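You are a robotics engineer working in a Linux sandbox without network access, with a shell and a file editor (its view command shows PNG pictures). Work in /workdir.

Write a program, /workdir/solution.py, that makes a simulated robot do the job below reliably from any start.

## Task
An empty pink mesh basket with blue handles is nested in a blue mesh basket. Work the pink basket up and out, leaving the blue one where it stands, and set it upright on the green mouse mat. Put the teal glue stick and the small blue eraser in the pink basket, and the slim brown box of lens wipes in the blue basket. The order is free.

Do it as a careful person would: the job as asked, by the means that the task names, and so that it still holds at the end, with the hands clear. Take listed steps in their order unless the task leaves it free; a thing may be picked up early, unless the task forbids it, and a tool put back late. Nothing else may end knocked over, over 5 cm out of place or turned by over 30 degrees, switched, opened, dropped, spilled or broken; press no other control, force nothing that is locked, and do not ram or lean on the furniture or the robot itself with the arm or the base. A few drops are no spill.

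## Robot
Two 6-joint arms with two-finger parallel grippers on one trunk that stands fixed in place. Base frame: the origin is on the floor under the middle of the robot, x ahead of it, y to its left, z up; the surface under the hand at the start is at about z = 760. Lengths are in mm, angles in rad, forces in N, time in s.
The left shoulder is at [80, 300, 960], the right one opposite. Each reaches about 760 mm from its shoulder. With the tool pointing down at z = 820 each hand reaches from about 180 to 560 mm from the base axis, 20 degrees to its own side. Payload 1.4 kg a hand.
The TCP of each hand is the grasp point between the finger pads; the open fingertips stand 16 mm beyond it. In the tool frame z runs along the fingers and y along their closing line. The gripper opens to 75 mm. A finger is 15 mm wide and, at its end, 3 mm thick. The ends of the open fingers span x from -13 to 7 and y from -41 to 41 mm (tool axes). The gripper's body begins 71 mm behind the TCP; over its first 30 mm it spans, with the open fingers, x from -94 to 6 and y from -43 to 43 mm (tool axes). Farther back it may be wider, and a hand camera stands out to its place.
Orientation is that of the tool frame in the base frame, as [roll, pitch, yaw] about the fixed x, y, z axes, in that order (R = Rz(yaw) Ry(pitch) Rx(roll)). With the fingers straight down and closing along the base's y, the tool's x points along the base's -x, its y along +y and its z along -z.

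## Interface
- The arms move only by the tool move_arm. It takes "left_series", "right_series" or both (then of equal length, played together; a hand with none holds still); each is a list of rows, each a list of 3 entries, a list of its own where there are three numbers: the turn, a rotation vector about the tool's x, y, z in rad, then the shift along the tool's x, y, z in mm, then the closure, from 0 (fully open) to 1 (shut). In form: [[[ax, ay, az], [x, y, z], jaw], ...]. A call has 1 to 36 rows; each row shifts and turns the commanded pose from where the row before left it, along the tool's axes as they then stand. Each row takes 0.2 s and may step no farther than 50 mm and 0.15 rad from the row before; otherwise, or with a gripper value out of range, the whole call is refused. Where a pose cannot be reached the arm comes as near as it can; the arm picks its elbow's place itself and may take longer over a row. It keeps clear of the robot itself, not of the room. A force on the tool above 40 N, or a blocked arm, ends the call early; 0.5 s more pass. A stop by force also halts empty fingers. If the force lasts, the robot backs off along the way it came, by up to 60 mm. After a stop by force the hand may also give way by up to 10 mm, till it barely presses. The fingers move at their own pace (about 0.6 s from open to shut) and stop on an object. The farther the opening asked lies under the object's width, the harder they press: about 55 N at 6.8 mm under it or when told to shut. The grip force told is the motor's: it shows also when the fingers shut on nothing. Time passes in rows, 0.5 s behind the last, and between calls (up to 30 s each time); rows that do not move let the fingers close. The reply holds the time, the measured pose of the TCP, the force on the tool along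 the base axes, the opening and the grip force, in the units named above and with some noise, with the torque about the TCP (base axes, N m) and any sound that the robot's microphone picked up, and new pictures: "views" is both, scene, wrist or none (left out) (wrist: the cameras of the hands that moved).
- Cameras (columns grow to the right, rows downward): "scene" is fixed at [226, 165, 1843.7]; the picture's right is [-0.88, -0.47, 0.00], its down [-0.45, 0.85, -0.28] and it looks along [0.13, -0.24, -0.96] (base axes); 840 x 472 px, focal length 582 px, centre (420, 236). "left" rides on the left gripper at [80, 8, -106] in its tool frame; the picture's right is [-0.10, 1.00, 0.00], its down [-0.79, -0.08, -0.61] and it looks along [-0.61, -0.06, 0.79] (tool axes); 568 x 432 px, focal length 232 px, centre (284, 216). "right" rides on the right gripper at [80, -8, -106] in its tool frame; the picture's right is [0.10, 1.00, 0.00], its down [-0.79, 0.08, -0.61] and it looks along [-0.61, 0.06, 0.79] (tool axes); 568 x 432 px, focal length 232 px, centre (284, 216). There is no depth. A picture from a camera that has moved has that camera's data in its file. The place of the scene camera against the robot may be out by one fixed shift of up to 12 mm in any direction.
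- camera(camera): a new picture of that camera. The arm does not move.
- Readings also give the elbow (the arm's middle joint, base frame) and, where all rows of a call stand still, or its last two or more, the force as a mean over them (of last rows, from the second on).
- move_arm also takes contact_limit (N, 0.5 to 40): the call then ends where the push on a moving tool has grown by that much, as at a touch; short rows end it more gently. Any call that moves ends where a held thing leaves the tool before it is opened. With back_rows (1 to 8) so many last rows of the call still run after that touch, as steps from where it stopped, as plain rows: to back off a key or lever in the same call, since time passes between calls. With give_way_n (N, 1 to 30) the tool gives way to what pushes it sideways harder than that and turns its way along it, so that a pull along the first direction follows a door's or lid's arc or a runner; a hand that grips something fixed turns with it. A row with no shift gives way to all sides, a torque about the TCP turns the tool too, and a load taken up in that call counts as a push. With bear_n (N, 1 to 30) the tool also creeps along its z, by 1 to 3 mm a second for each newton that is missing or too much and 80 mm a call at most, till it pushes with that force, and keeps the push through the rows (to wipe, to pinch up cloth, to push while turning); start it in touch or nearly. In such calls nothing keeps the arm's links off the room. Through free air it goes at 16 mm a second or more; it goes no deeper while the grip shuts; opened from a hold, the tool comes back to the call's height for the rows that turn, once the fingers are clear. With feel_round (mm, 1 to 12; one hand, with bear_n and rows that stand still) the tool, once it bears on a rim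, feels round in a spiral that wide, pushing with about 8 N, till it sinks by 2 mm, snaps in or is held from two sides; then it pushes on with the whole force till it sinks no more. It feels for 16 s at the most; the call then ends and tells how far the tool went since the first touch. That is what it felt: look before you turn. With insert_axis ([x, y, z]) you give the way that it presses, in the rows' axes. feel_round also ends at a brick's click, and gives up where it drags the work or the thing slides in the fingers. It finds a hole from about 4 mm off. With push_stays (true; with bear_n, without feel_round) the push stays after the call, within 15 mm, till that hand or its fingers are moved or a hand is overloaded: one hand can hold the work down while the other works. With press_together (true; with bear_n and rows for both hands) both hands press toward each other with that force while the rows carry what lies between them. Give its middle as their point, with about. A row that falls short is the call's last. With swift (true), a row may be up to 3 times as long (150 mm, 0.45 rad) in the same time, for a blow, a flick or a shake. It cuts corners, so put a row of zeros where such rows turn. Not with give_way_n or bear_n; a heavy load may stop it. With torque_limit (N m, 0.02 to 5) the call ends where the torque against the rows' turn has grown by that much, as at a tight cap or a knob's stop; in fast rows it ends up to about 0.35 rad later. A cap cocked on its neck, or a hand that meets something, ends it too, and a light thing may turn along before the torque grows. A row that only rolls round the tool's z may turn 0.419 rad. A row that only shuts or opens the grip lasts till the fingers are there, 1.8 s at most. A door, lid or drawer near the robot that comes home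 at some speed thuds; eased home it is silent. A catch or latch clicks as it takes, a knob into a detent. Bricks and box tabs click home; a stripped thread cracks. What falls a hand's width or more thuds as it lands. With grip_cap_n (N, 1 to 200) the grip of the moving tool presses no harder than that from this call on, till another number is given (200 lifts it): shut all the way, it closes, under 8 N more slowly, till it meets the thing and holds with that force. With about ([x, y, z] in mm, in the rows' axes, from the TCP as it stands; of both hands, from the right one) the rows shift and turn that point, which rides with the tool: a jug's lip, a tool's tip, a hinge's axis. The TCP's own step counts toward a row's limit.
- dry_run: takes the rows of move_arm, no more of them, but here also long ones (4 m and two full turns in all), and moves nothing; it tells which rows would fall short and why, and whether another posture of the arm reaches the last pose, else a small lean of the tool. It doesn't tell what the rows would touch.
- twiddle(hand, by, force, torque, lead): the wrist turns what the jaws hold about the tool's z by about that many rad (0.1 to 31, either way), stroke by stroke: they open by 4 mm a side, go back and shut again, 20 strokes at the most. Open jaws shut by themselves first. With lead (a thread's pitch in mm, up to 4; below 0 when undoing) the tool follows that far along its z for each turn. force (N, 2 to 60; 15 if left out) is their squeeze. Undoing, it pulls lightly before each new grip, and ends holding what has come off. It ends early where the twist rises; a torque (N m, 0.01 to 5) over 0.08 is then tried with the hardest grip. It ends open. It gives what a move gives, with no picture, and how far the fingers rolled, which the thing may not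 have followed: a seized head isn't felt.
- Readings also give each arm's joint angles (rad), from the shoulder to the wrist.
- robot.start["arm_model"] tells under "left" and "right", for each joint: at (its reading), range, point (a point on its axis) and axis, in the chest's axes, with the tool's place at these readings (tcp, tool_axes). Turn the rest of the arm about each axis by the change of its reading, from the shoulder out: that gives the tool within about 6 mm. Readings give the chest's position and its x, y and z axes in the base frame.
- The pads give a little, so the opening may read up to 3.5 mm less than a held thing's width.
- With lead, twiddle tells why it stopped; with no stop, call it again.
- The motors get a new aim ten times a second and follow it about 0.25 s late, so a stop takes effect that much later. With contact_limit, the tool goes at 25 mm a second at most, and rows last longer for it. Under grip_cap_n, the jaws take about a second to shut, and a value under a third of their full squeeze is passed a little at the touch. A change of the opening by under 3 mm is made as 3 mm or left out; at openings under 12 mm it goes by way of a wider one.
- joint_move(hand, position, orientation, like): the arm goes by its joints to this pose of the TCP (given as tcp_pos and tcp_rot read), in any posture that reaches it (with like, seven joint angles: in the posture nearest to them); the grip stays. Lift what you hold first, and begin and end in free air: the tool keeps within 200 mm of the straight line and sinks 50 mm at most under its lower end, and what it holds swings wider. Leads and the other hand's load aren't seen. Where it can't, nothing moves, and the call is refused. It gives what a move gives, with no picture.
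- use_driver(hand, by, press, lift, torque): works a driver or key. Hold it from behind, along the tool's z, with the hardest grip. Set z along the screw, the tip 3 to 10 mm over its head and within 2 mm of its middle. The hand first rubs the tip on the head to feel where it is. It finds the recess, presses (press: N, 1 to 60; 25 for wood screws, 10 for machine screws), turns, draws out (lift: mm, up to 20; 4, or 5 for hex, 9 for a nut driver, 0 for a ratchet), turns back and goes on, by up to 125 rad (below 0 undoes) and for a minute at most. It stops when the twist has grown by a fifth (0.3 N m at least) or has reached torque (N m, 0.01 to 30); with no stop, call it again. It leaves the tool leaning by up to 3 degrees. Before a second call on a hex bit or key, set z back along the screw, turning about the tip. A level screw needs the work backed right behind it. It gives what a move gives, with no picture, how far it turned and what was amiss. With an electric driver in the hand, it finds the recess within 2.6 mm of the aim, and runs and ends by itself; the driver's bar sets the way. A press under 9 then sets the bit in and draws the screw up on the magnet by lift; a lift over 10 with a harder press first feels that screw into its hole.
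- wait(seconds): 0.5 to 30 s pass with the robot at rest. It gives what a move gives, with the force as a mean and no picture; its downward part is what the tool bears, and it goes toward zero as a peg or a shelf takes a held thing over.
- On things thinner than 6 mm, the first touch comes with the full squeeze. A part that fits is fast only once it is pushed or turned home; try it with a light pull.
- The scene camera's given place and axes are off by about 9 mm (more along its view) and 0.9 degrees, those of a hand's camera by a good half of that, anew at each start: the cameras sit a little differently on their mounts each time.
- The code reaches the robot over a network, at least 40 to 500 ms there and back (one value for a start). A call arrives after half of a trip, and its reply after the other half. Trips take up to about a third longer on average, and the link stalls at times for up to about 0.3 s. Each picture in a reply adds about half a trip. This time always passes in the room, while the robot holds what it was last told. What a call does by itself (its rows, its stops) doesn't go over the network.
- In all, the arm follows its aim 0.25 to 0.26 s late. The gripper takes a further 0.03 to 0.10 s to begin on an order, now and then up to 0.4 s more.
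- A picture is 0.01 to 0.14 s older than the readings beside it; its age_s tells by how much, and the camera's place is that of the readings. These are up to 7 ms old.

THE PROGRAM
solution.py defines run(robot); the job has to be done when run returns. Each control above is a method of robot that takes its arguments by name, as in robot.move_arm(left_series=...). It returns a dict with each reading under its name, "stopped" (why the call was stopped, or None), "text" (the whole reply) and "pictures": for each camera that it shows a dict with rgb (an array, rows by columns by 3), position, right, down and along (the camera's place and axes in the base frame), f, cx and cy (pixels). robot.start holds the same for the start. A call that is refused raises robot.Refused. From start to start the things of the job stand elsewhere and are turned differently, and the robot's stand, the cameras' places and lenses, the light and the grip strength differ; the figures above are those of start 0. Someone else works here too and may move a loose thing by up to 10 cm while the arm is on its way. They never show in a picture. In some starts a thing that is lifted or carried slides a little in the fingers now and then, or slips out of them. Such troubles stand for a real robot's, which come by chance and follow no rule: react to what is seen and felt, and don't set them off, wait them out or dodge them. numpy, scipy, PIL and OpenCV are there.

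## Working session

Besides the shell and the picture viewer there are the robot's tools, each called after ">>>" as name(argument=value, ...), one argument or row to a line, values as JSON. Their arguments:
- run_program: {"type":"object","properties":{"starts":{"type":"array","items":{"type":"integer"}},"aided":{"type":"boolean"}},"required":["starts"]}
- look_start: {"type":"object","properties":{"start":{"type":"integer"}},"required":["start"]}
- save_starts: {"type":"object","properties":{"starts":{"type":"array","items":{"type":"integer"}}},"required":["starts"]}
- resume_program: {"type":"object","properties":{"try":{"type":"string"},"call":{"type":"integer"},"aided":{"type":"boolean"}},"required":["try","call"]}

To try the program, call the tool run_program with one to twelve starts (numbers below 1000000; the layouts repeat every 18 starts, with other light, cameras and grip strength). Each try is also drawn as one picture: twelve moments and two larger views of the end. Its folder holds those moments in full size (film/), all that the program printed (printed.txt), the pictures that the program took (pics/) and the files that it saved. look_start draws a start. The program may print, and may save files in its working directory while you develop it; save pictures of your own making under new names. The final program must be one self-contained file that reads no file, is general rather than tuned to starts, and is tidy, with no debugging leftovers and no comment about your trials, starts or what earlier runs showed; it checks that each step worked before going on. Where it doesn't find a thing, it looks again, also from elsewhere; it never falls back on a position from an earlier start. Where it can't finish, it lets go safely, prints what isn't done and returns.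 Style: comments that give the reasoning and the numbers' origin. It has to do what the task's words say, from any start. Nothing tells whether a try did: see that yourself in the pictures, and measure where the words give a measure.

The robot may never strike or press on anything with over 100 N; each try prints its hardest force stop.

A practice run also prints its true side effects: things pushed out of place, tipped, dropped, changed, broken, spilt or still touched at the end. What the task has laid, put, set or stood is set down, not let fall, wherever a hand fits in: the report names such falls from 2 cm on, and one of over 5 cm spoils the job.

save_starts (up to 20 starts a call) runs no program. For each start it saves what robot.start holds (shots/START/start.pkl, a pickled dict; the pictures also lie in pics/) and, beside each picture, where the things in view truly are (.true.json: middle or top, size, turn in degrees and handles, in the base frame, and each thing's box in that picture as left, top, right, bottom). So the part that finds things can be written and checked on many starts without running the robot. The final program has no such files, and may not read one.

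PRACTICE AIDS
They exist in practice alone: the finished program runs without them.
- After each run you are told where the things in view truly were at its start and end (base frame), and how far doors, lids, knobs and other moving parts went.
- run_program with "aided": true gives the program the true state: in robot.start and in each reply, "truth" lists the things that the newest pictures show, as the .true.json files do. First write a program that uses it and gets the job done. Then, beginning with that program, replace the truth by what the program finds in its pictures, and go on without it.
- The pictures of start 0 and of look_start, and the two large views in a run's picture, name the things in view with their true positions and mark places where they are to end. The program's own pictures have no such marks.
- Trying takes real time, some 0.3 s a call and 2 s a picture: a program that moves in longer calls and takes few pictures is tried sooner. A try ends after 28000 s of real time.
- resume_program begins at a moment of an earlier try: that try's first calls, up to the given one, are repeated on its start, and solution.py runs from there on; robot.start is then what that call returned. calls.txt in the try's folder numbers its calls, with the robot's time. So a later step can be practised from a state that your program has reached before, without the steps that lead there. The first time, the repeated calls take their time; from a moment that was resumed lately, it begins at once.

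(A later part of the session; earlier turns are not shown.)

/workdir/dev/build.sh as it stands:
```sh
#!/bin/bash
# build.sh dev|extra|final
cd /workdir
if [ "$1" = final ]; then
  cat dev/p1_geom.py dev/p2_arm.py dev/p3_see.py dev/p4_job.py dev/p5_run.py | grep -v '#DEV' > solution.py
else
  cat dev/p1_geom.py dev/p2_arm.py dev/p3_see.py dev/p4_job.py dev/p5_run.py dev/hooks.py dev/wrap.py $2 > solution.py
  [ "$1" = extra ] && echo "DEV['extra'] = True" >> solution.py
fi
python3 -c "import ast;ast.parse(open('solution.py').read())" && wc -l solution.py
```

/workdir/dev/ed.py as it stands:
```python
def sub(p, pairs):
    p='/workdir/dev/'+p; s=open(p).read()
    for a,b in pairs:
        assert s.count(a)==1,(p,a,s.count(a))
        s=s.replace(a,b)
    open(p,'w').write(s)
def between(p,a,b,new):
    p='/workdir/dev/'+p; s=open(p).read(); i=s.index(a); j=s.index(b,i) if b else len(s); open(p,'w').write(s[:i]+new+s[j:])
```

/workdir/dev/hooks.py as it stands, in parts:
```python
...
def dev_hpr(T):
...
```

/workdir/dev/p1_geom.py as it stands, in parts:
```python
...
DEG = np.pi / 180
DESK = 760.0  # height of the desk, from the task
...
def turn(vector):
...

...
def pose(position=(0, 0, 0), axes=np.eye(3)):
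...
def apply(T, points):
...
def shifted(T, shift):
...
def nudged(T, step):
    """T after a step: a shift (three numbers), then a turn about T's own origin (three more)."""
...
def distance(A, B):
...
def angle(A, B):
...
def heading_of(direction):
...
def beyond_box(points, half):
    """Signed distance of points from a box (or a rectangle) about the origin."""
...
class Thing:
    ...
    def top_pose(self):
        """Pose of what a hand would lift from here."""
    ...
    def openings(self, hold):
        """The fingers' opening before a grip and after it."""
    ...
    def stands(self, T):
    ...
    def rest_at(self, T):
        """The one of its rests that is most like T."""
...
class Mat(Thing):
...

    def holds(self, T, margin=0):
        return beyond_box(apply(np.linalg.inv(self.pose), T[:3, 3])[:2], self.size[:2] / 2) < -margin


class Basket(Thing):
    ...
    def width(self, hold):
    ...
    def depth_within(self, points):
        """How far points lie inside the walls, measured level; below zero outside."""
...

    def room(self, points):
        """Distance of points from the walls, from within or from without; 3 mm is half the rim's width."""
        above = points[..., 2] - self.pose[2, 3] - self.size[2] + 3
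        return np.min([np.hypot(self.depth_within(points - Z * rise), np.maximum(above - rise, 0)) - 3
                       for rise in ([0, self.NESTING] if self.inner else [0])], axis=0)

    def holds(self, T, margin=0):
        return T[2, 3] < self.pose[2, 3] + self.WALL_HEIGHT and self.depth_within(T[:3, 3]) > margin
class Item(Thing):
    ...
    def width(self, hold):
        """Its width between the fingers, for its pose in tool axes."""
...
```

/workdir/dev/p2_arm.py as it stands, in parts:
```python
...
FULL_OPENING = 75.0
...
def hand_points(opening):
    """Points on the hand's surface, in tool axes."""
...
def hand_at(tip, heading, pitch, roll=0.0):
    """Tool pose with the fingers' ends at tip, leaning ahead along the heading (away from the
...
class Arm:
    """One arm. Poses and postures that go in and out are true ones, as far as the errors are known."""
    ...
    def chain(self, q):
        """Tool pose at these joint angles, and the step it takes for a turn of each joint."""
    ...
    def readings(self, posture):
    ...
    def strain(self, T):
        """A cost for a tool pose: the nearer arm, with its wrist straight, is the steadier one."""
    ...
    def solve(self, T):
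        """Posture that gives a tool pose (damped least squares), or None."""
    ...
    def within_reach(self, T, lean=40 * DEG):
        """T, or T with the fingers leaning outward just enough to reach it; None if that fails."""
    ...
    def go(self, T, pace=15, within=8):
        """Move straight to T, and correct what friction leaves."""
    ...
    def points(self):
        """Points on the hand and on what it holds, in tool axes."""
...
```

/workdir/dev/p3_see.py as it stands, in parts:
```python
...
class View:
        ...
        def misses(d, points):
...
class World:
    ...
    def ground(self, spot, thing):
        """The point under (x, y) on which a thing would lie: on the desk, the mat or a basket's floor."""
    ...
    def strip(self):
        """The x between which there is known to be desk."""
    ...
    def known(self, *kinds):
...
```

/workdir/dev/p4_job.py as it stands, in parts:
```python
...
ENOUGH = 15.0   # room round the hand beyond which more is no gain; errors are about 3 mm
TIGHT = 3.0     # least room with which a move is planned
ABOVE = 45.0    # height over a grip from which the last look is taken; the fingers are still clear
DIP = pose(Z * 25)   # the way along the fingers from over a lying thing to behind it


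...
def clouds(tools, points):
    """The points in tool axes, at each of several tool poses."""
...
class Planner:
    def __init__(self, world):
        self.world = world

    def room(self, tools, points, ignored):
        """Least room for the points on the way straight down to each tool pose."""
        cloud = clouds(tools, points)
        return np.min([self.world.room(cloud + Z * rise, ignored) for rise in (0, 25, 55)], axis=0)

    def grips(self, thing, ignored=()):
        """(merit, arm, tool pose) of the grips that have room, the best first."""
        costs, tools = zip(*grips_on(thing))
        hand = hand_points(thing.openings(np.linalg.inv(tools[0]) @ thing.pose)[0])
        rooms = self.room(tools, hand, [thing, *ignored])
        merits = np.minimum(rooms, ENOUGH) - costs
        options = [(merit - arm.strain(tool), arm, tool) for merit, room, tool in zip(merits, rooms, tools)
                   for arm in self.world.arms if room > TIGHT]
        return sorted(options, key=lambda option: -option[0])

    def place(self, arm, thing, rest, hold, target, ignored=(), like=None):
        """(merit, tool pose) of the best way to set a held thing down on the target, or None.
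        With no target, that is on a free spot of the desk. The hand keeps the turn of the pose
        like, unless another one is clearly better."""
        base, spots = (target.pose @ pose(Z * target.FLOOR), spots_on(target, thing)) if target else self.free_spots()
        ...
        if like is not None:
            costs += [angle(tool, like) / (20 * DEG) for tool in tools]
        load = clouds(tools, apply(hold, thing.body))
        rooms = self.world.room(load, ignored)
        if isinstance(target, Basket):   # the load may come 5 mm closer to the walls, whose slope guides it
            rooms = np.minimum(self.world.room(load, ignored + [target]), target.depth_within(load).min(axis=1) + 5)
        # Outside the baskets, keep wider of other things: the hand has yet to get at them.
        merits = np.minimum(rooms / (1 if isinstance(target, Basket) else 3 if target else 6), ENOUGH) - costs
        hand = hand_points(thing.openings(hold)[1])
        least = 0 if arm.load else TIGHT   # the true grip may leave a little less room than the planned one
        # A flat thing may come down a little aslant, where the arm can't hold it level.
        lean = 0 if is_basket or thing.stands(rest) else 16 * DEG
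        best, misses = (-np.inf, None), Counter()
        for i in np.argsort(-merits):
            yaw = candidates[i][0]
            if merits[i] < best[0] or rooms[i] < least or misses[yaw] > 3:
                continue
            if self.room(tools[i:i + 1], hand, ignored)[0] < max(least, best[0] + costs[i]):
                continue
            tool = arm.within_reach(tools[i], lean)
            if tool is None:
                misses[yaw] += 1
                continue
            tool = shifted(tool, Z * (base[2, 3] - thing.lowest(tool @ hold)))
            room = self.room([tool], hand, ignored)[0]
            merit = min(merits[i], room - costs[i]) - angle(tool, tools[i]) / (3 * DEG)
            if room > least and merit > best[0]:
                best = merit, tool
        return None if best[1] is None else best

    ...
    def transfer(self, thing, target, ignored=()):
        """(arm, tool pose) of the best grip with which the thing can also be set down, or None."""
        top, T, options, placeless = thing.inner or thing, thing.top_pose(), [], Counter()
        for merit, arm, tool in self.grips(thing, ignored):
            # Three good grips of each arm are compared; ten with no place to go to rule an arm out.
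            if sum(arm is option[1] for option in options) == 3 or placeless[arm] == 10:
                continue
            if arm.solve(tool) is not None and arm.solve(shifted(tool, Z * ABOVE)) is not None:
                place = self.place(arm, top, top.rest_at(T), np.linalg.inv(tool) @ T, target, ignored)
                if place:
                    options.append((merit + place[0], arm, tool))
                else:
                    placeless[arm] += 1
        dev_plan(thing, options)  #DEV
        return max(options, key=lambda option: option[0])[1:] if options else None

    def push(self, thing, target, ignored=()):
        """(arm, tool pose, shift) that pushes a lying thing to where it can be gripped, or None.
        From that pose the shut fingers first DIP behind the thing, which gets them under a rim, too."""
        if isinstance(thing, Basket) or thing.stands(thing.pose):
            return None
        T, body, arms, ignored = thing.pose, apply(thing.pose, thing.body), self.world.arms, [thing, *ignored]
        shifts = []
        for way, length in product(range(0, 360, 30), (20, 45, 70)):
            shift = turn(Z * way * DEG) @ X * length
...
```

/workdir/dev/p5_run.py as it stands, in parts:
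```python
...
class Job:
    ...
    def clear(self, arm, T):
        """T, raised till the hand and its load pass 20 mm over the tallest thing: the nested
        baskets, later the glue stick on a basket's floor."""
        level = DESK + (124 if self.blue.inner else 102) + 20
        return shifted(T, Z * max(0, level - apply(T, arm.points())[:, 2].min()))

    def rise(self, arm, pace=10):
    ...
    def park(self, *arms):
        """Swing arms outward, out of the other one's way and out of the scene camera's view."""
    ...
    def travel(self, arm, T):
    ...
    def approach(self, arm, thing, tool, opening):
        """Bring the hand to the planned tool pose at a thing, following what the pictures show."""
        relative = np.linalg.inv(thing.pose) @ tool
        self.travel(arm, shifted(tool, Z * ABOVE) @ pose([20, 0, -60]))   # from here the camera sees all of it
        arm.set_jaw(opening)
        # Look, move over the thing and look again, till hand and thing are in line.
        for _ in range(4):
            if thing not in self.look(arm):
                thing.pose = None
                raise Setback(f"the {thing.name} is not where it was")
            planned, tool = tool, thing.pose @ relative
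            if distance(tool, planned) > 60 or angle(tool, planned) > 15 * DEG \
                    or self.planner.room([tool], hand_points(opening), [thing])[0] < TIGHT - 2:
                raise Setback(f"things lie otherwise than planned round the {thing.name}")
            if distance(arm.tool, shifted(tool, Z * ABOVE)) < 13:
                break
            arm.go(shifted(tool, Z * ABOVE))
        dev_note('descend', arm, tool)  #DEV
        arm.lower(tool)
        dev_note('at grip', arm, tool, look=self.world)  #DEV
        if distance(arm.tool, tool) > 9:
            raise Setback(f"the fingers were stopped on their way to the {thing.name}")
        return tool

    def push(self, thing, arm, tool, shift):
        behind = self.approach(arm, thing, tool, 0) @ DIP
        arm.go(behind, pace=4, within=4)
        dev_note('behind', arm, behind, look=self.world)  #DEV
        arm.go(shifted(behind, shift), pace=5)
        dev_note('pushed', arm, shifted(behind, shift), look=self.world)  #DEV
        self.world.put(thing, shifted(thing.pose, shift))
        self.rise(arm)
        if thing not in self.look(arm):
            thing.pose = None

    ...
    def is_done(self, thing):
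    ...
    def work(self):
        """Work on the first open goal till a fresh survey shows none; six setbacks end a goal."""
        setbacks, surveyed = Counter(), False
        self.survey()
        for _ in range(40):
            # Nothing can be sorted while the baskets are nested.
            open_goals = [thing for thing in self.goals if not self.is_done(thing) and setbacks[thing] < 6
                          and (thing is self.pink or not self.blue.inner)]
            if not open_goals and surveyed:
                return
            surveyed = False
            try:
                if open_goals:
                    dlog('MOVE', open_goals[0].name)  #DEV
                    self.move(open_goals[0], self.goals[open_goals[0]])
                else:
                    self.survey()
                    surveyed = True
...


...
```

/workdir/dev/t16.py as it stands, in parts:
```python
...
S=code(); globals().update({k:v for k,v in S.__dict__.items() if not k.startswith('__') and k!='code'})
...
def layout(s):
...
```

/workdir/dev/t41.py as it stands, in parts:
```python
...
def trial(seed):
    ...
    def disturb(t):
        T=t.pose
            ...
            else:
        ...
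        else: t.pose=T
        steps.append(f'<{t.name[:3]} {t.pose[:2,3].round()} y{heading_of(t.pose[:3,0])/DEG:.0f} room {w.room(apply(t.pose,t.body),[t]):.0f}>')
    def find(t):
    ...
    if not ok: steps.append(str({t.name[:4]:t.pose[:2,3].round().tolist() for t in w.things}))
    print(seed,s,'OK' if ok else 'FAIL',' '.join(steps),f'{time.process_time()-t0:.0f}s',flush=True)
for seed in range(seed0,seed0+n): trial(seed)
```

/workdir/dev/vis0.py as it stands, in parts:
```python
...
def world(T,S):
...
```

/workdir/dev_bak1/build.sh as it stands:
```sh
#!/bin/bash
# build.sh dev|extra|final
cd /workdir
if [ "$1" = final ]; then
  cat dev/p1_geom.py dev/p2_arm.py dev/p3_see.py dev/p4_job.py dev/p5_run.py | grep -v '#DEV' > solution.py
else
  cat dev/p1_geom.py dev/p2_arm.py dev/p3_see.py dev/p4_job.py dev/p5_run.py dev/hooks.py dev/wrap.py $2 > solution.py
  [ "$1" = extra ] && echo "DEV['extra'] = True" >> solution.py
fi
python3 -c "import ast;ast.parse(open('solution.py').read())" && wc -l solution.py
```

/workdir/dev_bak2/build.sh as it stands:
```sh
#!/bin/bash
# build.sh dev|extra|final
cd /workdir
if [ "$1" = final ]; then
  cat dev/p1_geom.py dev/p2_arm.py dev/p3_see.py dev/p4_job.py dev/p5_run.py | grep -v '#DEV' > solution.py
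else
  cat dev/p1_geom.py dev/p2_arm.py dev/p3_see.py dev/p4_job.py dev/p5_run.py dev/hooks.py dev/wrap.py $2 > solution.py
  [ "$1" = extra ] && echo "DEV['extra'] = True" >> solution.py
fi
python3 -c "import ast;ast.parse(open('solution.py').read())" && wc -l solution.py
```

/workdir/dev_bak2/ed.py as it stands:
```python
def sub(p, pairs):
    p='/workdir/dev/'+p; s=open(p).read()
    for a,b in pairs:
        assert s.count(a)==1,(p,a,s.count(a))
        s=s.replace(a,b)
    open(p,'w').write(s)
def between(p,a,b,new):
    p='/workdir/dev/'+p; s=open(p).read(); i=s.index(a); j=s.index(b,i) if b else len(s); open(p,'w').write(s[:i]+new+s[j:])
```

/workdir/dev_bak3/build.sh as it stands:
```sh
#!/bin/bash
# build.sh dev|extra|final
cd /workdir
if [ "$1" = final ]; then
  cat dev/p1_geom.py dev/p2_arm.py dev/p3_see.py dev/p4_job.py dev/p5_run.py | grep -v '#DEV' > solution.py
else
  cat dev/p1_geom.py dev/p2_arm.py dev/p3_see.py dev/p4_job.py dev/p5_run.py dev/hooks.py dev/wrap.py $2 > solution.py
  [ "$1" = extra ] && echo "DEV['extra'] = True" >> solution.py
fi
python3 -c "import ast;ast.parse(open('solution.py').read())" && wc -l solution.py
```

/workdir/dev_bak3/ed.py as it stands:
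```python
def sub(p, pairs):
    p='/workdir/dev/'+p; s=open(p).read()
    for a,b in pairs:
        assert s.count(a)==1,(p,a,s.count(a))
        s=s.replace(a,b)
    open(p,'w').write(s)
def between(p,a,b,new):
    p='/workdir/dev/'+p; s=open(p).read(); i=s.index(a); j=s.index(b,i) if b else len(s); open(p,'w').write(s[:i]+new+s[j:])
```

```bash
cd /workdir; cp -r dev dev_bak4; cd dev; cat > e10.py <<'EOF'
from ed import *
sub('p1_geom.py', [("""    def holds(self, T, margin=0):
        return beyond_box(apply(np.linalg.inv(self.pose), T[:3, 3])[:2], self.size[:2] / 2) < -margin
""", """    def room(self, points):
        \"\"\"Level distance of points from its edge; below zero over the mat.\"\"\"
        return beyond_box(apply(np.linalg.inv(self.pose), points)[..., :2], self.size[:2] / 2)

    def holds(self, T, margin=0):
        return self.room(T[:3, 3]) < -margin
""")])
sub('p4_job.py', [
("""DIP = pose(Z * 25)   # the way along the fingers from over a lying thing to behind it
""", """VANTAGE = pose([20, 0, -60])   # the step back from there to where the camera sees all of a thing
DIP = pose(Z * 25)   # the way along the fingers from over a lying thing to behind it
"""),
("""        self.world = world

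""", """        self.world = world
        self.tried = []   # (arm, tool pose) of the grips and pushes that have been begun

    def clear(self, T, points):
        \"\"\"T, raised till points in its axes pass 20 mm over the tallest thing: the nested baskets,
        later the glue stick on a basket's floor.\"\"\"
        level = DESK + (124 if any(thing.inner for thing in self.world.things) else 102) + 20
        return shifted(T, Z * max(0, level - apply(T, points)[:, 2].min()))

    def reaches(self, arm, tool, points):
        \"\"\"Does the arm get to a tool pose, and to those over it from which it looks and comes down?\"\"\"
        above = shifted(tool, Z * ABOVE)
        return (all(arm.solve(T) is not None for T in (tool, above))
                and all(arm.within_reach(self.clear(T, points)) is not None for T in (tool, above @ VANTAGE)))

    def cost(self, arm, tool):
        \"\"\"What speaks against an arm taking a tool pose. One that has failed is not the first choice again.\"\"\"
        repeats = sum(other is arm and distance(T, tool) < 12 and angle(T, tool) < 6 * DEG for other, T in self.tried)
        return arm.strain(tool) + 8 * repeats

"""),
("options = [(merit - arm.strain(tool), arm, tool) for merit, room, tool", "options = [(merit - self.cost(arm, tool), arm, tool) for merit, room, tool"),
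("""        hand = hand_points(thing.openings(hold)[1])
        least""", """        hand = hand_points(thing.openings(hold)[1])
        laden = np.vstack([hand, apply(hold, thing.body)])
        least"""),
("""            if tool is None:
                misses[yaw] += 1""", """            if tool is None or arm.within_reach(self.clear(tool, laden)) is None:
                misses[yaw] += 1"""),
("""            if arm.solve(tool) is not None and arm.solve(shifted(tool, Z * ABOVE)) is not None:
                place = self.place(arm, top, top.rest_at(T), np.linalg.inv(tool) @ T, target, ignored)
""", """            hold = np.linalg.inv(tool) @ T
            if self.reaches(arm, tool, np.vstack([hand_points(FULL_OPENING), apply(hold, top.body)])):
                place = self.place(arm, top, top.rest_at(T), hold, target, ignored)
"""),
])
between('p4_job.py', "    def push(self, thing, target", None, '''    def shifts(self, thing, ignored):
        """The shifts by which a lying thing can be slid, those into the open and toward an arm first."""
        T, body, options = thing.pose, apply(thing.pose, thing.body), []
        mats = [mat for mat in self.world.known(Mat) if not mat.holds(T)]   # it would shove a mat by the edge
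        for way, length in product(range(0, 360, 30), (20, 45, 70)):
            shift = turn(Z * way * DEG) @ X * length
            path = body + np.linspace(0, shift, 6)[:, None]
            rooms, end = self.world.room(path, ignored), T[:3, 3] + shift
            keeps_clear = all(gaps.min() > min(gaps[0] - 1, ENOUGH)
                              for gaps in [rooms] + [mat.room(path).min(axis=1) for mat in mats])
            if keeps_clear and end[0] > min(T[0, 3] - 1, self.world.strip()[0]):
                reach = min(np.linalg.norm((end - arm.pivots[0])[:2]) for arm in self.world.arms)
                options.append((min(rooms[-1], 60) - length / 8 - reach / 5, shift))
        return [shift for _, shift in sorted(options, key=lambda option: -option[0])]

    def push(self, thing, target, ignored=()):
        """(arm, tool pose, shift) that pushes a lying thing to where it can be gripped, or None.
        From that pose the shut fingers first DIP behind the thing, which gets them under a rim, too."""
        if isinstance(thing, Basket) or thing.stands(thing.pose):
            return None
        T, ignored, hand = thing.pose, [thing, *ignored], hand_points(0)
        ends = np.vstack([hand[hand[:, 2] > -10] - Z * back for back in (0, 4, 8)])   # closely spaced
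        leans = np.array(list(product(range(0, 360, 30), (20, 35), (0, -20, 20, -40, 40))))
        tools = [hand_at(np.zeros(3), *lean * DEG) for lean in leans]
        tools = [shifted(tool, -min(apply(tool, hand), key=lambda point: point[2])) for tool in tools]
        for shift in self.shifts(thing, ignored)[:12]:
            # The fingers' lowest corner goes to half the thing's height, and they stay 6 mm behind it.
            line = T[:3, 3] - np.outer(np.arange(0, 100, 2), shift / np.linalg.norm(shift))
            gaps = thing.room(clouds(tools, ends)[:, None] + line[:, None]).min(axis=2)
            behind = np.array([shifted(tool, spot) for tool, spot in zip(tools, line[np.argmax(gaps > 6, axis=1)])])
            starts = behind @ np.linalg.inv(DIP)
            rooms = np.min([self.room(starts, hand, ignored), self.world.room(clouds(behind, hand), ignored),
                            self.room([shifted(tool, shift) for tool in behind], hand, ignored)], axis=0)
            options = [(min(room, ENOUGH) - abs(lean[2]) / 5 - self.cost(arm, start), arm, start)
                       for room, lean, start in zip(rooms, leans, starts) for arm in self.world.arms if room > TIGHT]
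            thing.pose = shifted(T, shift)
            helps, thing.pose = options and self.transfer(thing, target, ignored), T
            for _, arm, start in sorted(options, key=lambda option: -option[0]) if helps else ():
                if self.reaches(arm, start, hand) and self.reaches(arm, shifted(start @ DIP, shift), hand):
                    return arm, start, shift
        return None
''')
sub('p5_run.py', [
('''        """T, raised till the hand and its load pass 20 mm over the tallest thing: the nested
        baskets, later the glue stick on a basket's floor."""
        level = DESK + (124 if self.blue.inner else 102) + 20
        return shifted(T, Z * max(0, level - apply(T, arm.points())[:, 2].min()))
''', '''        return self.planner.clear(T, arm.points())
'''),
('''        relative = np.linalg.inv(thing.pose) @ tool
        self.travel(arm, shifted(tool, Z * ABOVE) @ pose([20, 0, -60]))   # from here the camera sees all of it
''', '''        relative = np.linalg.inv(thing.pose) @ tool
        self.planner.tried.append((arm, tool))
        self.travel(arm, shifted(tool, Z * ABOVE) @ VANTAGE)
'''),
('''        behind = self.approach(arm, thing, tool, 0) @ DIP
        arm.go(behind, pace=4, within=4)
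''', '''        """Slide a thing with the shut fingers. These moves aren't corrected: that would press on what stops them."""
        behind = self.approach(arm, thing, tool, 0) @ DIP
        arm.line(behind, pace=4)
'''),
("arm.go(shifted(behind, shift), pace=5)", "arm.line(shifted(behind, shift), pace=5)"),
("six setbacks end a goal", "eight setbacks end a goal"), ("for _ in range(40):", "for _ in range(50):"), ("setbacks[thing] < 6", "setbacks[thing] < 8"),
])
EOF
python3 e10.py && ./build.sh dev
cat > t42.py <<'EOF'
# kinematic simulation of the whole job: perfect perception, exact motion, random joint errors and displacements.  t42.py mode seed0 n [lo hi]
from t16 import *
mode,seed0,n=sys.argv[1],int(sys.argv[2]),int(sys.argv[3])
LO,HI=map(int,sys.argv[4:6]) if sys.argv[4:] else (8,200)
def trial(seed):
    rng=np.random.default_rng(seed); s=seed%18; job=layout(s); w,P=job.world,job.planner; mat,blue,pink,box,er,stick=w.things; steps=[]; state=dict(room=(99,''),truth={})
    common=np.r_[rng.normal(size=2)*7,0,0,0,0]
    for t in w.known(Thing): t.pose=nudged(t.pose,common+np.r_[rng.normal(size=2)*1.5,0,0,0,rng.normal()*.02])
    for a in w.arms: a.offsets+=rng.normal(size=6)*2*DEG; a.scales+=rng.normal(size=6)*.02
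    victim={'none':None,'move':[er,box,stick,er,box][seed//18%5],'big':[mat,blue][seed//18%2],'lie':stick,'in':[er,box,stick][seed//18%3]}[mode]
    def footprint_room(t):
        pts=apply(t.pose,t.body); r=[]
        for o in w.known(Basket,Item):
            if o is t: continue
            q=pts.copy(); q[:,2]=o.pose[2,3]+(82 if isinstance(o,Basket) else 0); r.append((-o.depth_within(q)-3).min() if isinstance(o,Basket) else o.room(q).min())
        return min(r) if w.room(pts,[t])>0 else -99
    def disturb(t):
        T=t.pose
        for _ in range(300):
            if mode in('move','big'):
                t.pose=nudged(T,np.r_[turn(Z*rng.uniform(0,7))@X*rng.uniform(40,100),0,0,rng.normal()*.2])
                if mode=='move': t.pose[2,3]=w.ground(t.pose[:,3],t)[2]+t.rests[0][2,3]
                if (LO<footprint_room(t)<HI if t is not mat else w.room(apply(t.pose,t.body))>5) and t.pose[0,3]>x0-(140 if mode=='move' else 70): break
            elif mode=='lie':
                t.pose=pose(w.ground(T[:2,3]+rng.normal(size=2)*45,t),turn(Z*rng.uniform(0,7)))@t.rests[1]
                if w.room(apply(t.pose,t.body),[t])>0 and t.pose[0,3]>x0-160 and not pink.holds(t.pose) and not blue.holds(t.pose): break
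            else:
                b=pink if t is box else blue
                t.pose=pose(w.ground(b.pose[:2,3]+rng.normal(size=2)*25,t),turn(Z*rng.uniform(0,7)))@t.rests[1 if t is stick else 0]
                if w.room(apply(t.pose,t.body),[t])>-1 and b.holds(t.pose): break
        else: t.pose=T
        steps.append(f'<{t.name[:3]} {t.pose[:2,3].round()} y{heading_of(t.pose[:3,0])/DEG:.0f} room {w.room(apply(t.pose,t.body),[t]):.0f}>')
    x0=blue.pose[0,3]
    def find(t):
        if t is victim and not state.get('d'): state['d']=1; disturb(t)
    def play(arm,postures,pace):
        last=arm.posture
        for q in postures:
            for b in np.linspace(last,q,5)[1:]:
                T=nudged(arm.chain(b)[0],arm.slack); r=w.room(apply(T,hand_points(arm.opening)),[state.get('at')])
                if r<state['room'][0]: state['room']=(r,f"{state.get('what')} {T[:3,3].round()}")
            last=q
        arm.q=arm.readings(postures[-1]); arm.read=arm.chain(arm.q)[0]; return False
    def set_jaw(arm,opening,**k): arm.opening=opening; arm.jaw=0; state['close']=bool(k); arm.opening=state['w'] if k else opening
    Arm.play,Arm.set_jaw,Arm.command=play,set_jaw,lambda *a,**k:None
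    _pick,_put,_push=job.pick,job.put,job.push
    def pick(arm,thing,tool):
        state.update(at=thing,what='pick '+thing.name[:3],w=(thing.inner or thing).width(np.linalg.inv(tool)@thing.top_pose())); _pick(arm,thing,tool)
    def put(arm,rest,target,ignored=()):
        t=arm.load; state.update(at=t,what='put '+t.name[:3]); _put(arm,rest,target,ignored); steps.append(t.name[:3]+('' if target else '-aside')+('-on' if ignored else ''))
    def push(thing,arm,tool,shift): state.update(at=thing,what='push'); steps.append(f'PUSH{shift[:2].round()} {dev_hpr(tool).split("] ")[1]}'); _push(thing,arm,tool,shift)
    job.find,job.pick,job.put,job.push,job.survey=find,pick,put,push,lambda:job.park(*job.arms)
    w.view=lambda arm=None:None; w.observe=lambda v:w.known(Thing)
    S.__dict__['print']=lambda m:None if 'pushed' in m else steps.append('['+m[9:-1]+']')
    t0=time.process_time(); job.work(); ok=all(job.is_done(t) for t in job.goals)
    if not ok: steps.append(str({t.name[:4]:t.pose[:2,3].round().tolist() for t in w.things}))
    line=' '.join(steps); plain=line.endswith('pin era glu box') and '[' not in line.split('>')[-1]
    print(seed,s,'OK' if ok else 'FAIL','' if plain else line,f"room {state['room'][0]:.0f} {state['room'][1] if state['room'][0]<2.5 else ''}",f'{time.process_time()-t0:.0f}s',flush=True)
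for seed in range(seed0,seed0+n): trial(seed)
EOF
export OMP_NUM_THREADS=1 OPENBLAS_NUM_THREADS=1
(timeout 550 python3 t42.py none 0 27 > /tmp/a.txt 2>&1 &) ; timeout 550 python3 t42.py none 27 27 > /tmp/b.txt 2>&1; sleep 5; cat /tmp/a.txt /tmp/b.txt | paste -sd'|' 
```

```text
1435 solution.py
Traceback (most recent call last):|  File "/workdir/dev/t42.py", line 59, in <module>|    for seed in range(seed0,seed0+n): trial(seed)|                                      ~~~~~^^^^^^|  File "/workdir/dev/t42.py", line 55, in trial|    t0=time.process_time(); job.work(); ok=all(job.is_done(t) for t in job.goals)|                            ~~~~~~~~^^|  File "sol", line 1336, in work|  File "sol", line 1362, in dlog|TypeError: trial.<locals>.<lambda>() got an unexpected keyword argument 'file'|Traceback (most recent call last):|  File "/workdir/dev/t42.py", line 59, in <module>|    for seed in range(seed0,seed0+n): trial(seed)|                                      ~~~~~^^^^^^|  File "/workdir/dev/t42.py", line 55, in trial|    t0=time.process_time(); job.work(); ok=all(job.is_done(t) for t in job.goals)|                            ~~~~~~~~^^|  File "sol", line 1336, in work|  File "sol", line 1362, in dlog|TypeError: trial.<locals>.<lambda>() got an unexpected keyword argument 'file'
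```

```bash
cd /workdir/dev; sed -i "s/S.__dict__\['print'\]=lambda m:None if 'pushed' in m else/S.__dict__['print']=lambda m,*a,**k:None if k or 'pushed' in m else/" t42.py
export OMP_NUM_THREADS=1 OPENBLAS_NUM_THREADS=1
(timeout 560 python3 t42.py none 0 27 > /tmp/a.txt 2>&1 &) ; timeout 560 python3 t42.py none 27 27 > /tmp/b.txt 2>&1; sleep 5; cat /tmp/a.txt /tmp/b.txt | paste -sd'|' 
```

```text
0 0 OK  room 6  11s|1 1 OK  room 4  8s|2 2 OK  room 6  8s|3 3 OK  room 0 put era [ 531. -204.  780.] 8s|4 4 OK  room 6  7s|5 5 OK  room 4  14s|6 6 OK  room 4  8s|7 7 OK  room 6  9s|8 8 OK  room 6  6s|9 9 OK  room 4  14s|10 10 OK  room 6  7s|11 11 OK  room 4  8s|12 12 OK  room 6  14s|13 13 OK  room 3  12s|14 14 OK  room 6  13s|15 15 OK  room 4  9s|16 16 OK  room 1 put era [ 504. -195.  784.] 14s|17 17 OK  room 6  6s|18 0 OK  room 6  11s|19 1 OK  room 4  8s|20 2 OK  room 6  6s|21 3 OK  room 0 put era [ 528. -173.  780.] 10s|22 4 OK  room 6  7s|23 5 OK  room 4  17s|24 6 OK  room 4  8s|25 7 OK  room 6  9s|26 8 OK  room 6  5s|27 9 OK  room 4  14s|28 10 OK  room 6  8s|29 11 OK  room 4  8s|30 12 OK  room 6  14s|31 13 OK  room 3  14s|32 14 OK  room 4  14s|33 15 OK  room 4  9s|34 16 OK  room 1 put era [ 510. -208.  784.] 14s|35 17 OK  room 6  7s|36 0 OK  room 6  12s|37 1 OK  room 4  9s|38 2 OK  room 6  7s|39 3 OK  room 0 put era [ 516. -185.  780.] 10s|40 4 OK  room 6  7s|41 5 OK  room 4  15s|42 6 OK  room 4  8s|43 7 OK  room 6  10s|44 8 OK  room 6  6s|45 9 OK  room 4  14s|46 10 OK  room 6  7s|47 11 OK  room 4  8s|48 12 OK  room 6  13s|49 13 OK  room 3  13s|50 14 OK  room 6  14s|51 15 OK  room 3  9s|52 16 OK  room 0 put era [ 510. -185.  780.] 13s|53 17 OK  room 6  6s
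```

```bash
cd /workdir/dev; export OMP_NUM_THREADS=1 OPENBLAS_NUM_THREADS=1
(timeout 570 python3 t42.py move 0 45 > /tmp/a.txt 2>&1 &) ; timeout 570 python3 t42.py move 45 45 > /tmp/b.txt 2>&1; sleep 5; cat /tmp/a.txt /tmp/b.txt | wc -l;  cat /tmp/a.txt /tmp/b.txt | grep -v "OK  room"
```

```text
90
0 0 OK pin <era [ 356. -239.] y155 room 44> era glu box room 5  9s
1 1 OK pin <era [ 408. -345.] y-176 room 100> era glu box room 4  8s
2 2 OK pin <era [ 307. -167.] y-128 room 86> era glu box room 6  13s
3 3 OK pin <era [ 427. -299.] y-4 room 44> era glu box room 0 put era [ 531. -204.  780.] 8s
4 4 OK pin <era [ 364. -265.] y-152 room 32> era glu box room 0 put era [ 514. -285.  780.] 7s
5 5 OK pin <era [317. -97.] y44 room 81> era glu box room 5  11s
6 6 OK pin <era [ 491. -362.] y-11 room 61> era glu box room 4  8s
7 7 OK pin <era [ 331. -328.] y96 room 75> era glu box room 6  8s
8 8 OK pin <era [ 329. -276.] y-108 room 56> era glu box room 3  5s
9 9 OK pin <era [ 298. -185.] y-53 room 87> era glu box room 4  13s
10 10 OK pin <era [ 424. -322.] y9 room 58> era glu box room 5  7s
11 11 OK pin <era [ 412. -218.] y-98 room 8> glu-aside era glu box room 3  9s
12 12 OK pin <era [ 391. -242.] y163 room 51> era glu box room 3  9s
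13 13 OK pin <era [ 376. -261.] y154 room 79> era glu box room 4  9s
14 14 OK pin <era [322. -93.] y77 room 59> era glu box room 6  13s
15 15 OK pin <era [ 430. -195.] y-125 room 54> era glu box room 3  8s
16 16 OK pin <era [ 371. -194.] y-146 room 68> era glu box room 5  7s
17 17 OK pin <era [ 392. -246.] y-86 room 15> era glu box room 6  5s
18 0 OK pin era glu <box [555. 227.] y-75 room 100> box room 6  11s
19 1 OK pin era glu <box [560. 342.] y-88 room 100> box room 4  8s
20 2 OK pin era glu <box [311. 399.] y158 room 100> box room 6  7s
21 3 OK pin era glu <box [426. 379.] y-178 room 100> box room 0 put era [ 528. -173.  780.] 10s
22 4 OK pin era glu <box [604. 215.] y31 room 100> box room 6  6s
23 5 OK pin era glu <box [531. 347.] y-144 room 100> box room 4  15s
24 6 OK pin era glu <box [372.  78.] y-93 room 59> box room 4  8s
25 7 OK pin era glu <box [400. 213.] y-173 room 100> box room 6  9s
26 8 OK pin era glu <box [371. 342.] y40 room 100> box room 6  5s
27 9 OK pin era glu <box [500. 253.] y-135 room 76> box room 4  13s
28 10 OK pin era glu <box [444. 363.] y-135 room 100> box room 6  7s
29 11 OK pin era glu <box [583. 190.] y68 room 31> box room 4  8s
30 12 OK pin era glu <box [503. 257.] y-40 room 84> box room 6  13s
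31 13 OK pin era glu <box [454. 321.] y-99 room 100> box room 3  13s
32 14 OK pin era glu <box [432. 251.] y-98 room 66> box room 4  13s
33 15 OK pin era glu <box [508. 190.] y-149 room 44> box room 3  9s
34 16 OK pin era glu <box [406. 266.] y109 room 58> box room 1 put era [ 510. -208.  784.] 13s
35 17 OK pin era glu <box [488. 319.] y-151 room 100> box room 6  6s
36 0 OK pin era <glu [ 410. -268.] y155 room 24> glu box room 6  10s
37 1 OK pin era <glu [458. -66.] y130 room 66> glu box room 4  8s
38 2 OK pin era <glu [328.  74.] y-131 room 51> glu box room 6  7s
39 3 OK pin era <glu [383. -99.] y31 room 62> glu box room 0 put era [ 516. -185.  780.] 9s
40 4 OK pin era <glu [ 350. -165.] y51 room 98> glu box room 6  8s
41 5 OK pin era <glu [508. -57.] y-127 room 29> glu box room 4  14s
42 6 OK pin era <glu [ 384. -135.] y-23 room 71> glu box room 4  8s
43 7 OK pin era <glu [408. -98.] y96 room 10> glu box room 6  6s
44 8 OK pin era <glu [416.  -8.] y-174 room 16> glu box room 6  7s
45 9 OK pin era <glu [ 477. -112.] y20 room 28> glu box room 4  14s
46 10 OK pin era <glu [369.  70.] y143 room 40> glu box room 6  7s
47 11 OK pin era <glu [ 418. -172.] y58 room 18> glu box room 4  7s
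48 12 OK pin era <glu [357. -21.] y-178 room 58> glu box room 6  14s
49 13 OK pin era <glu [458. -57.] y-82 room 23> glu box room 3  14s
50 14 OK pin era <glu [ 311. -136.] y7 room 100> glu box room 6  14s
51 15 OK pin era <glu [421. -18.] y-12 room 41> glu box room 3  9s
52 16 OK pin era <glu [370.  -8.] y-42 room 56> glu box room 0 put era [ 510. -185.  780.] 13s
53 17 OK pin era <glu [ 356. -242.] y-118 room 100> glu box room 6  6s
54 0 OK pin <era [ 400. -269.] y143 room 21> glu-aside era glu box room 1 put era [ 501. -259.  784.] 11s
55 1 OK pin <era [ 524. -346.] y-158 room 60> era glu box room 5  9s
56 2 OK pin <era [ 298. -147.] y-111 room 97> era glu box room 6  13s
57 3 OK pin <era [ 408. -238.] y1 room 40> era glu box room 5  8s
58 4 OK pin <era [ 402. -339.] y-124 room 35> era glu box room 1 put era [ 515. -287.  784.] 7s
59 5 OK pin <era [293. -68.] y45 room 100> era glu box room 5  11s
60 6 OK pin <era [ 429. -330.] y-12 room 27> PUSH[-61.  35.] h0 p35 r20 era glu box room 4  10s
61 7 OK pin <era [ 370. -256.] y85 room 35> PUSH[-45.   0.] h90 p20 r-40 era glu box room 6  16s
62 8 OK pin <era [ 357. -205.] y-82 room 38> PUSH[-39. -23.] h90 p20 r-40 era glu box room 6  18s
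63 9 OK pin <era [380. -74.] y-59 room 31> era glu box room 4  12s
64 10 OK pin <era [ 367. -219.] y50 room 71> era glu box room 6  7s
65 11 OK pin <era [ 382. -301.] y-110 room 60> era glu box room 5  8s
66 12 OK pin <era [ 371. -226.] y174 room 74> era glu box room 4  9s
67 13 OK pin <era [ 427. -116.] y138 room 38> PUSH[-61. -35.] h0 p35 r0 era glu box room -2 push [ 415. -122.  785.] 21s
68 14 OK pin <era [362. -85.] y88 room 43> era glu box room 6  14s
69 15 OK pin <era [ 463. -179.] y-141 room 39> era glu box room 1 put era [ 564. -248.  784.] 9s
70 16 OK pin <era [ 410. -178.] y-142 room 31> era glu box room 1 put era [ 523. -194.  784.] 8s
71 17 OK pin <era [ 425. -364.] y-68 room 64> era glu box room 5  7s
72 0 OK pin era glu <box [434. 207.] y-61 room 80> box room 6  11s
73 1 OK pin era glu <box [448. 402.] y-85 room 100> box room 4  7s
74 2 OK pin era glu <box [440. 398.] y145 room 100> box room 6  6s
75 3 OK pin era glu <box [523. 365.] y-145 room 100> box room 0 put era [ 509. -183.  780.] 11s
76 4 OK pin era glu <box [560. 279.] y26 room 100> box room 6  7s
77 5 OK pin era glu <box [465. 248.] y-149 room 40> box room 4  13s
78 6 OK pin era glu <box [389.  85.] y-88 room 26> PUSH[-22.  39.] h90 p20 r-40 box room 4  9s
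79 7 OK pin era glu <box [535. 130.] y-171 room 43> box room 5  8s
80 8 OK pin era glu <box [450. 380.] y72 room 100> box room 6  6s
81 9 OK pin era glu <box [492. 229.] y-135 room 50> box room 4  13s
82 10 OK pin era glu <box [414. 285.] y-119 room 78> box room 6  7s
83 11 OK pin era glu <box [580. 224.] y77 room 64> box room 4  7s
84 12 OK pin era glu <box [466. 213.] y-39 room 47> box room 5  12s
85 13 OK pin era glu <box [560. 255.] y-70 room 88> box room 3  11s
86 14 OK pin era glu <box [291. 328.] y-100 room 100> box room 4  13s
87 15 OK pin era glu <box [447. 290.] y-154 room 100> box room 3  8s
88 16 OK pin era glu <box [519. 296.] y92 room 72> box room 1 put era [ 499. -203.  784.] 11s
89 17 OK pin era glu <box [512. 256.] y-150 room 100> box room 4  6s
```

```bash
cd /workdir/dev; cat > e11.py <<'EOF'
from ed import *
sub('p4_job.py', [("""            rooms = np.min([self.room(starts, hand, ignored), self.world.room(clouds(behind, hand), ignored),
                            self.room([shifted(tool, shift) for tool in behind], hand, ignored)], axis=0)
""", """            rooms = np.min([self.room(starts, hand, ignored),
                            self.room([shifted(tool, shift) for tool in behind], hand, ignored)]
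                           + [self.world.room(clouds(behind, hand) + shift * share, ignored)
                              for share in (0, 1 / 3, 2 / 3)], axis=0)
""")])
EOF
grep -q "1 / 3, 2 / 3" p4_job.py || python3 e11.py; export OMP_NUM_THREADS=1 OPENBLAS_NUM_THREADS=1
(timeout 560 python3 t42.py big 0 36 > /tmp/a.txt 2>&1 &) ; timeout 560 python3 t42.py move 67 1 > /tmp/b.txt 2>&1; timeout 500 python3 t42.py lie 0 24 >> /tmp/b.txt 2>&1; sleep 20; cat /tmp/a.txt /tmp/b.txt | wc -l;  cat /tmp/a.txt /tmp/b.txt | grep  "FAIL\|PUSH\|aside\|-on\|room -\|\[[a-z]\|Error" | cut -c1-420
```

```text
58
0 0 OK <gre [ 456. -244.] y-74 room 6> pin PUSH[ -0. -45.] h60 p35 r-20 era glu box room -0 put era [ 482. -226.  784.] 6s
15 15 OK <gre [ 484. -219.] y-86 room 7> pin PUSH[ -0. -70.] h90 p20 r-20 era glu box room 4  9s
67 13 OK pin <era [ 427. -116.] y138 room 38> PUSH[-61. -35.] h30 p35 r-0 era glu box room 5  21s
0 0 OK pin era <glu [ 403. -330.] y91 room 58> glu-on box room -6 put glu [ 524. -275.  790.] 11s
1 1 OK pin era <glu [ 427. -101.] y-23 room 60> glu-on box room -4 put glu [ 581. -184.  780.] 10s
2 2 OK pin era <glu [401. -26.] y-160 room 26> glu-on box room -8 put glu [ 461. -207.  784.] 8s
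3 3 OK pin era <glu [430. -65.] y172 room 52> glu-on box room -2 put glu [ 531. -208.  791.] 10s
4 4 OK pin era <glu [ 430. -230.] y68 room 23> PUSH[-61.  35.] h90 p35 r-40 glu-on box room -2 put glu [ 514. -286.  791.] 8s
5 5 OK pin era <glu [381. -44.] y-157 room 36> glu-on box room -2 put glu [ 460. -202.  780.] 15s
6 6 OK pin era <glu [398. -73.] y-49 room 64> glu-on box room -7 put glu [ 520. -212.  786.] 9s
7 7 OK pin era <glu [ 351. -201.] y-103 room 62> glu-on box room -6 put glu [ 471. -285.  790.] 8s
8 8 OK pin era <glu [ 276. -135.] y48 room 95> glu-on box room -2 put glu [ 452. -195.  791.] 11s
9 9 OK pin era <glu [474. -80.] y32 room 44> PUSH[-70.   0.] h0 p20 r0 glu-on box room -7 put glu [ 458. -241.  780.] 12s
10 10 OK pin era <glu [325.  38.] y-64 room 86> glu-on box room -7 put glu [ 507. -191.  780.] 9s
11 11 OK pin era <glu [ 395. -131.] y-172 room 40> glu-on box room -2 put glu [ 518. -231.  780.] 9s
12 12 OK pin era <glu [401. -13.] y-47 room 22> PUSH[-23. -39.] h-90 p35 r40 glu-on box room -7 put glu [ 517. -216.  786.] 18s
13 13 OK pin era <glu [ 353. -116.] y19 room 84> glu-on box room 0 put glu [ 531. -258.  792.] 13s
14 14 OK pin era <glu [ 383. -205.] y-98 room 50> glu-on box room -6 put glu [ 498. -249.  790.] 12s
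15 15 OK pin era <glu [407.  32.] y-49 room 35> glu-on box room -8 put glu [ 562. -249.  790.] 10s
16 16 OK pin era <glu [356.  76.] y3 room 28> glu-on box room -4 put glu [ 514. -183.  780.] 15s
17 17 OK pin era <glu [ 452. -242.] y138 room 6> PUSH[-39. -23.] h30 p35 r-40 glu-on box room -1 put glu [ 547. -277.  780.] 8s
18 0 OK pin era <glu [ 386. -289.] y158 room 34> glu-on box room -2 put glu [ 513. -281.  780.] 11s
19 1 OK pin era <glu [453. -78.] y-154 room 55> glu-on box room -5 put glu [ 576. -184.  780.] 9s
20 2 OK pin era <glu [295.  15.] y-80 room 85> glu-on box room -2 put glu [ 466. -177.  786.] 11s
21 3 OK pin era <glu [435. -30.] y-75 room 27> PUSH[-39. -23.] h0 p35 r0 glu-on box room -2 put glu [ 528. -173.  791.] 17s
22 4 OK pin era <glu [ 411. -242.] y-73 room 24> PUSH[-45.   0.] h60 p20 r-40 glu-on box room -2 put glu [ 505. -296.  791.] 12s
23 5 OK pin era <glu [400. -19.] y154 room 37> PUSH[-70.   0.] h0 p20 r0 glu-on box room -2 put glu [ 470. -176.  791.] 20s
```

```bash
cd /workdir; dev/build.sh dev
```

```text
1437 solution.py
```

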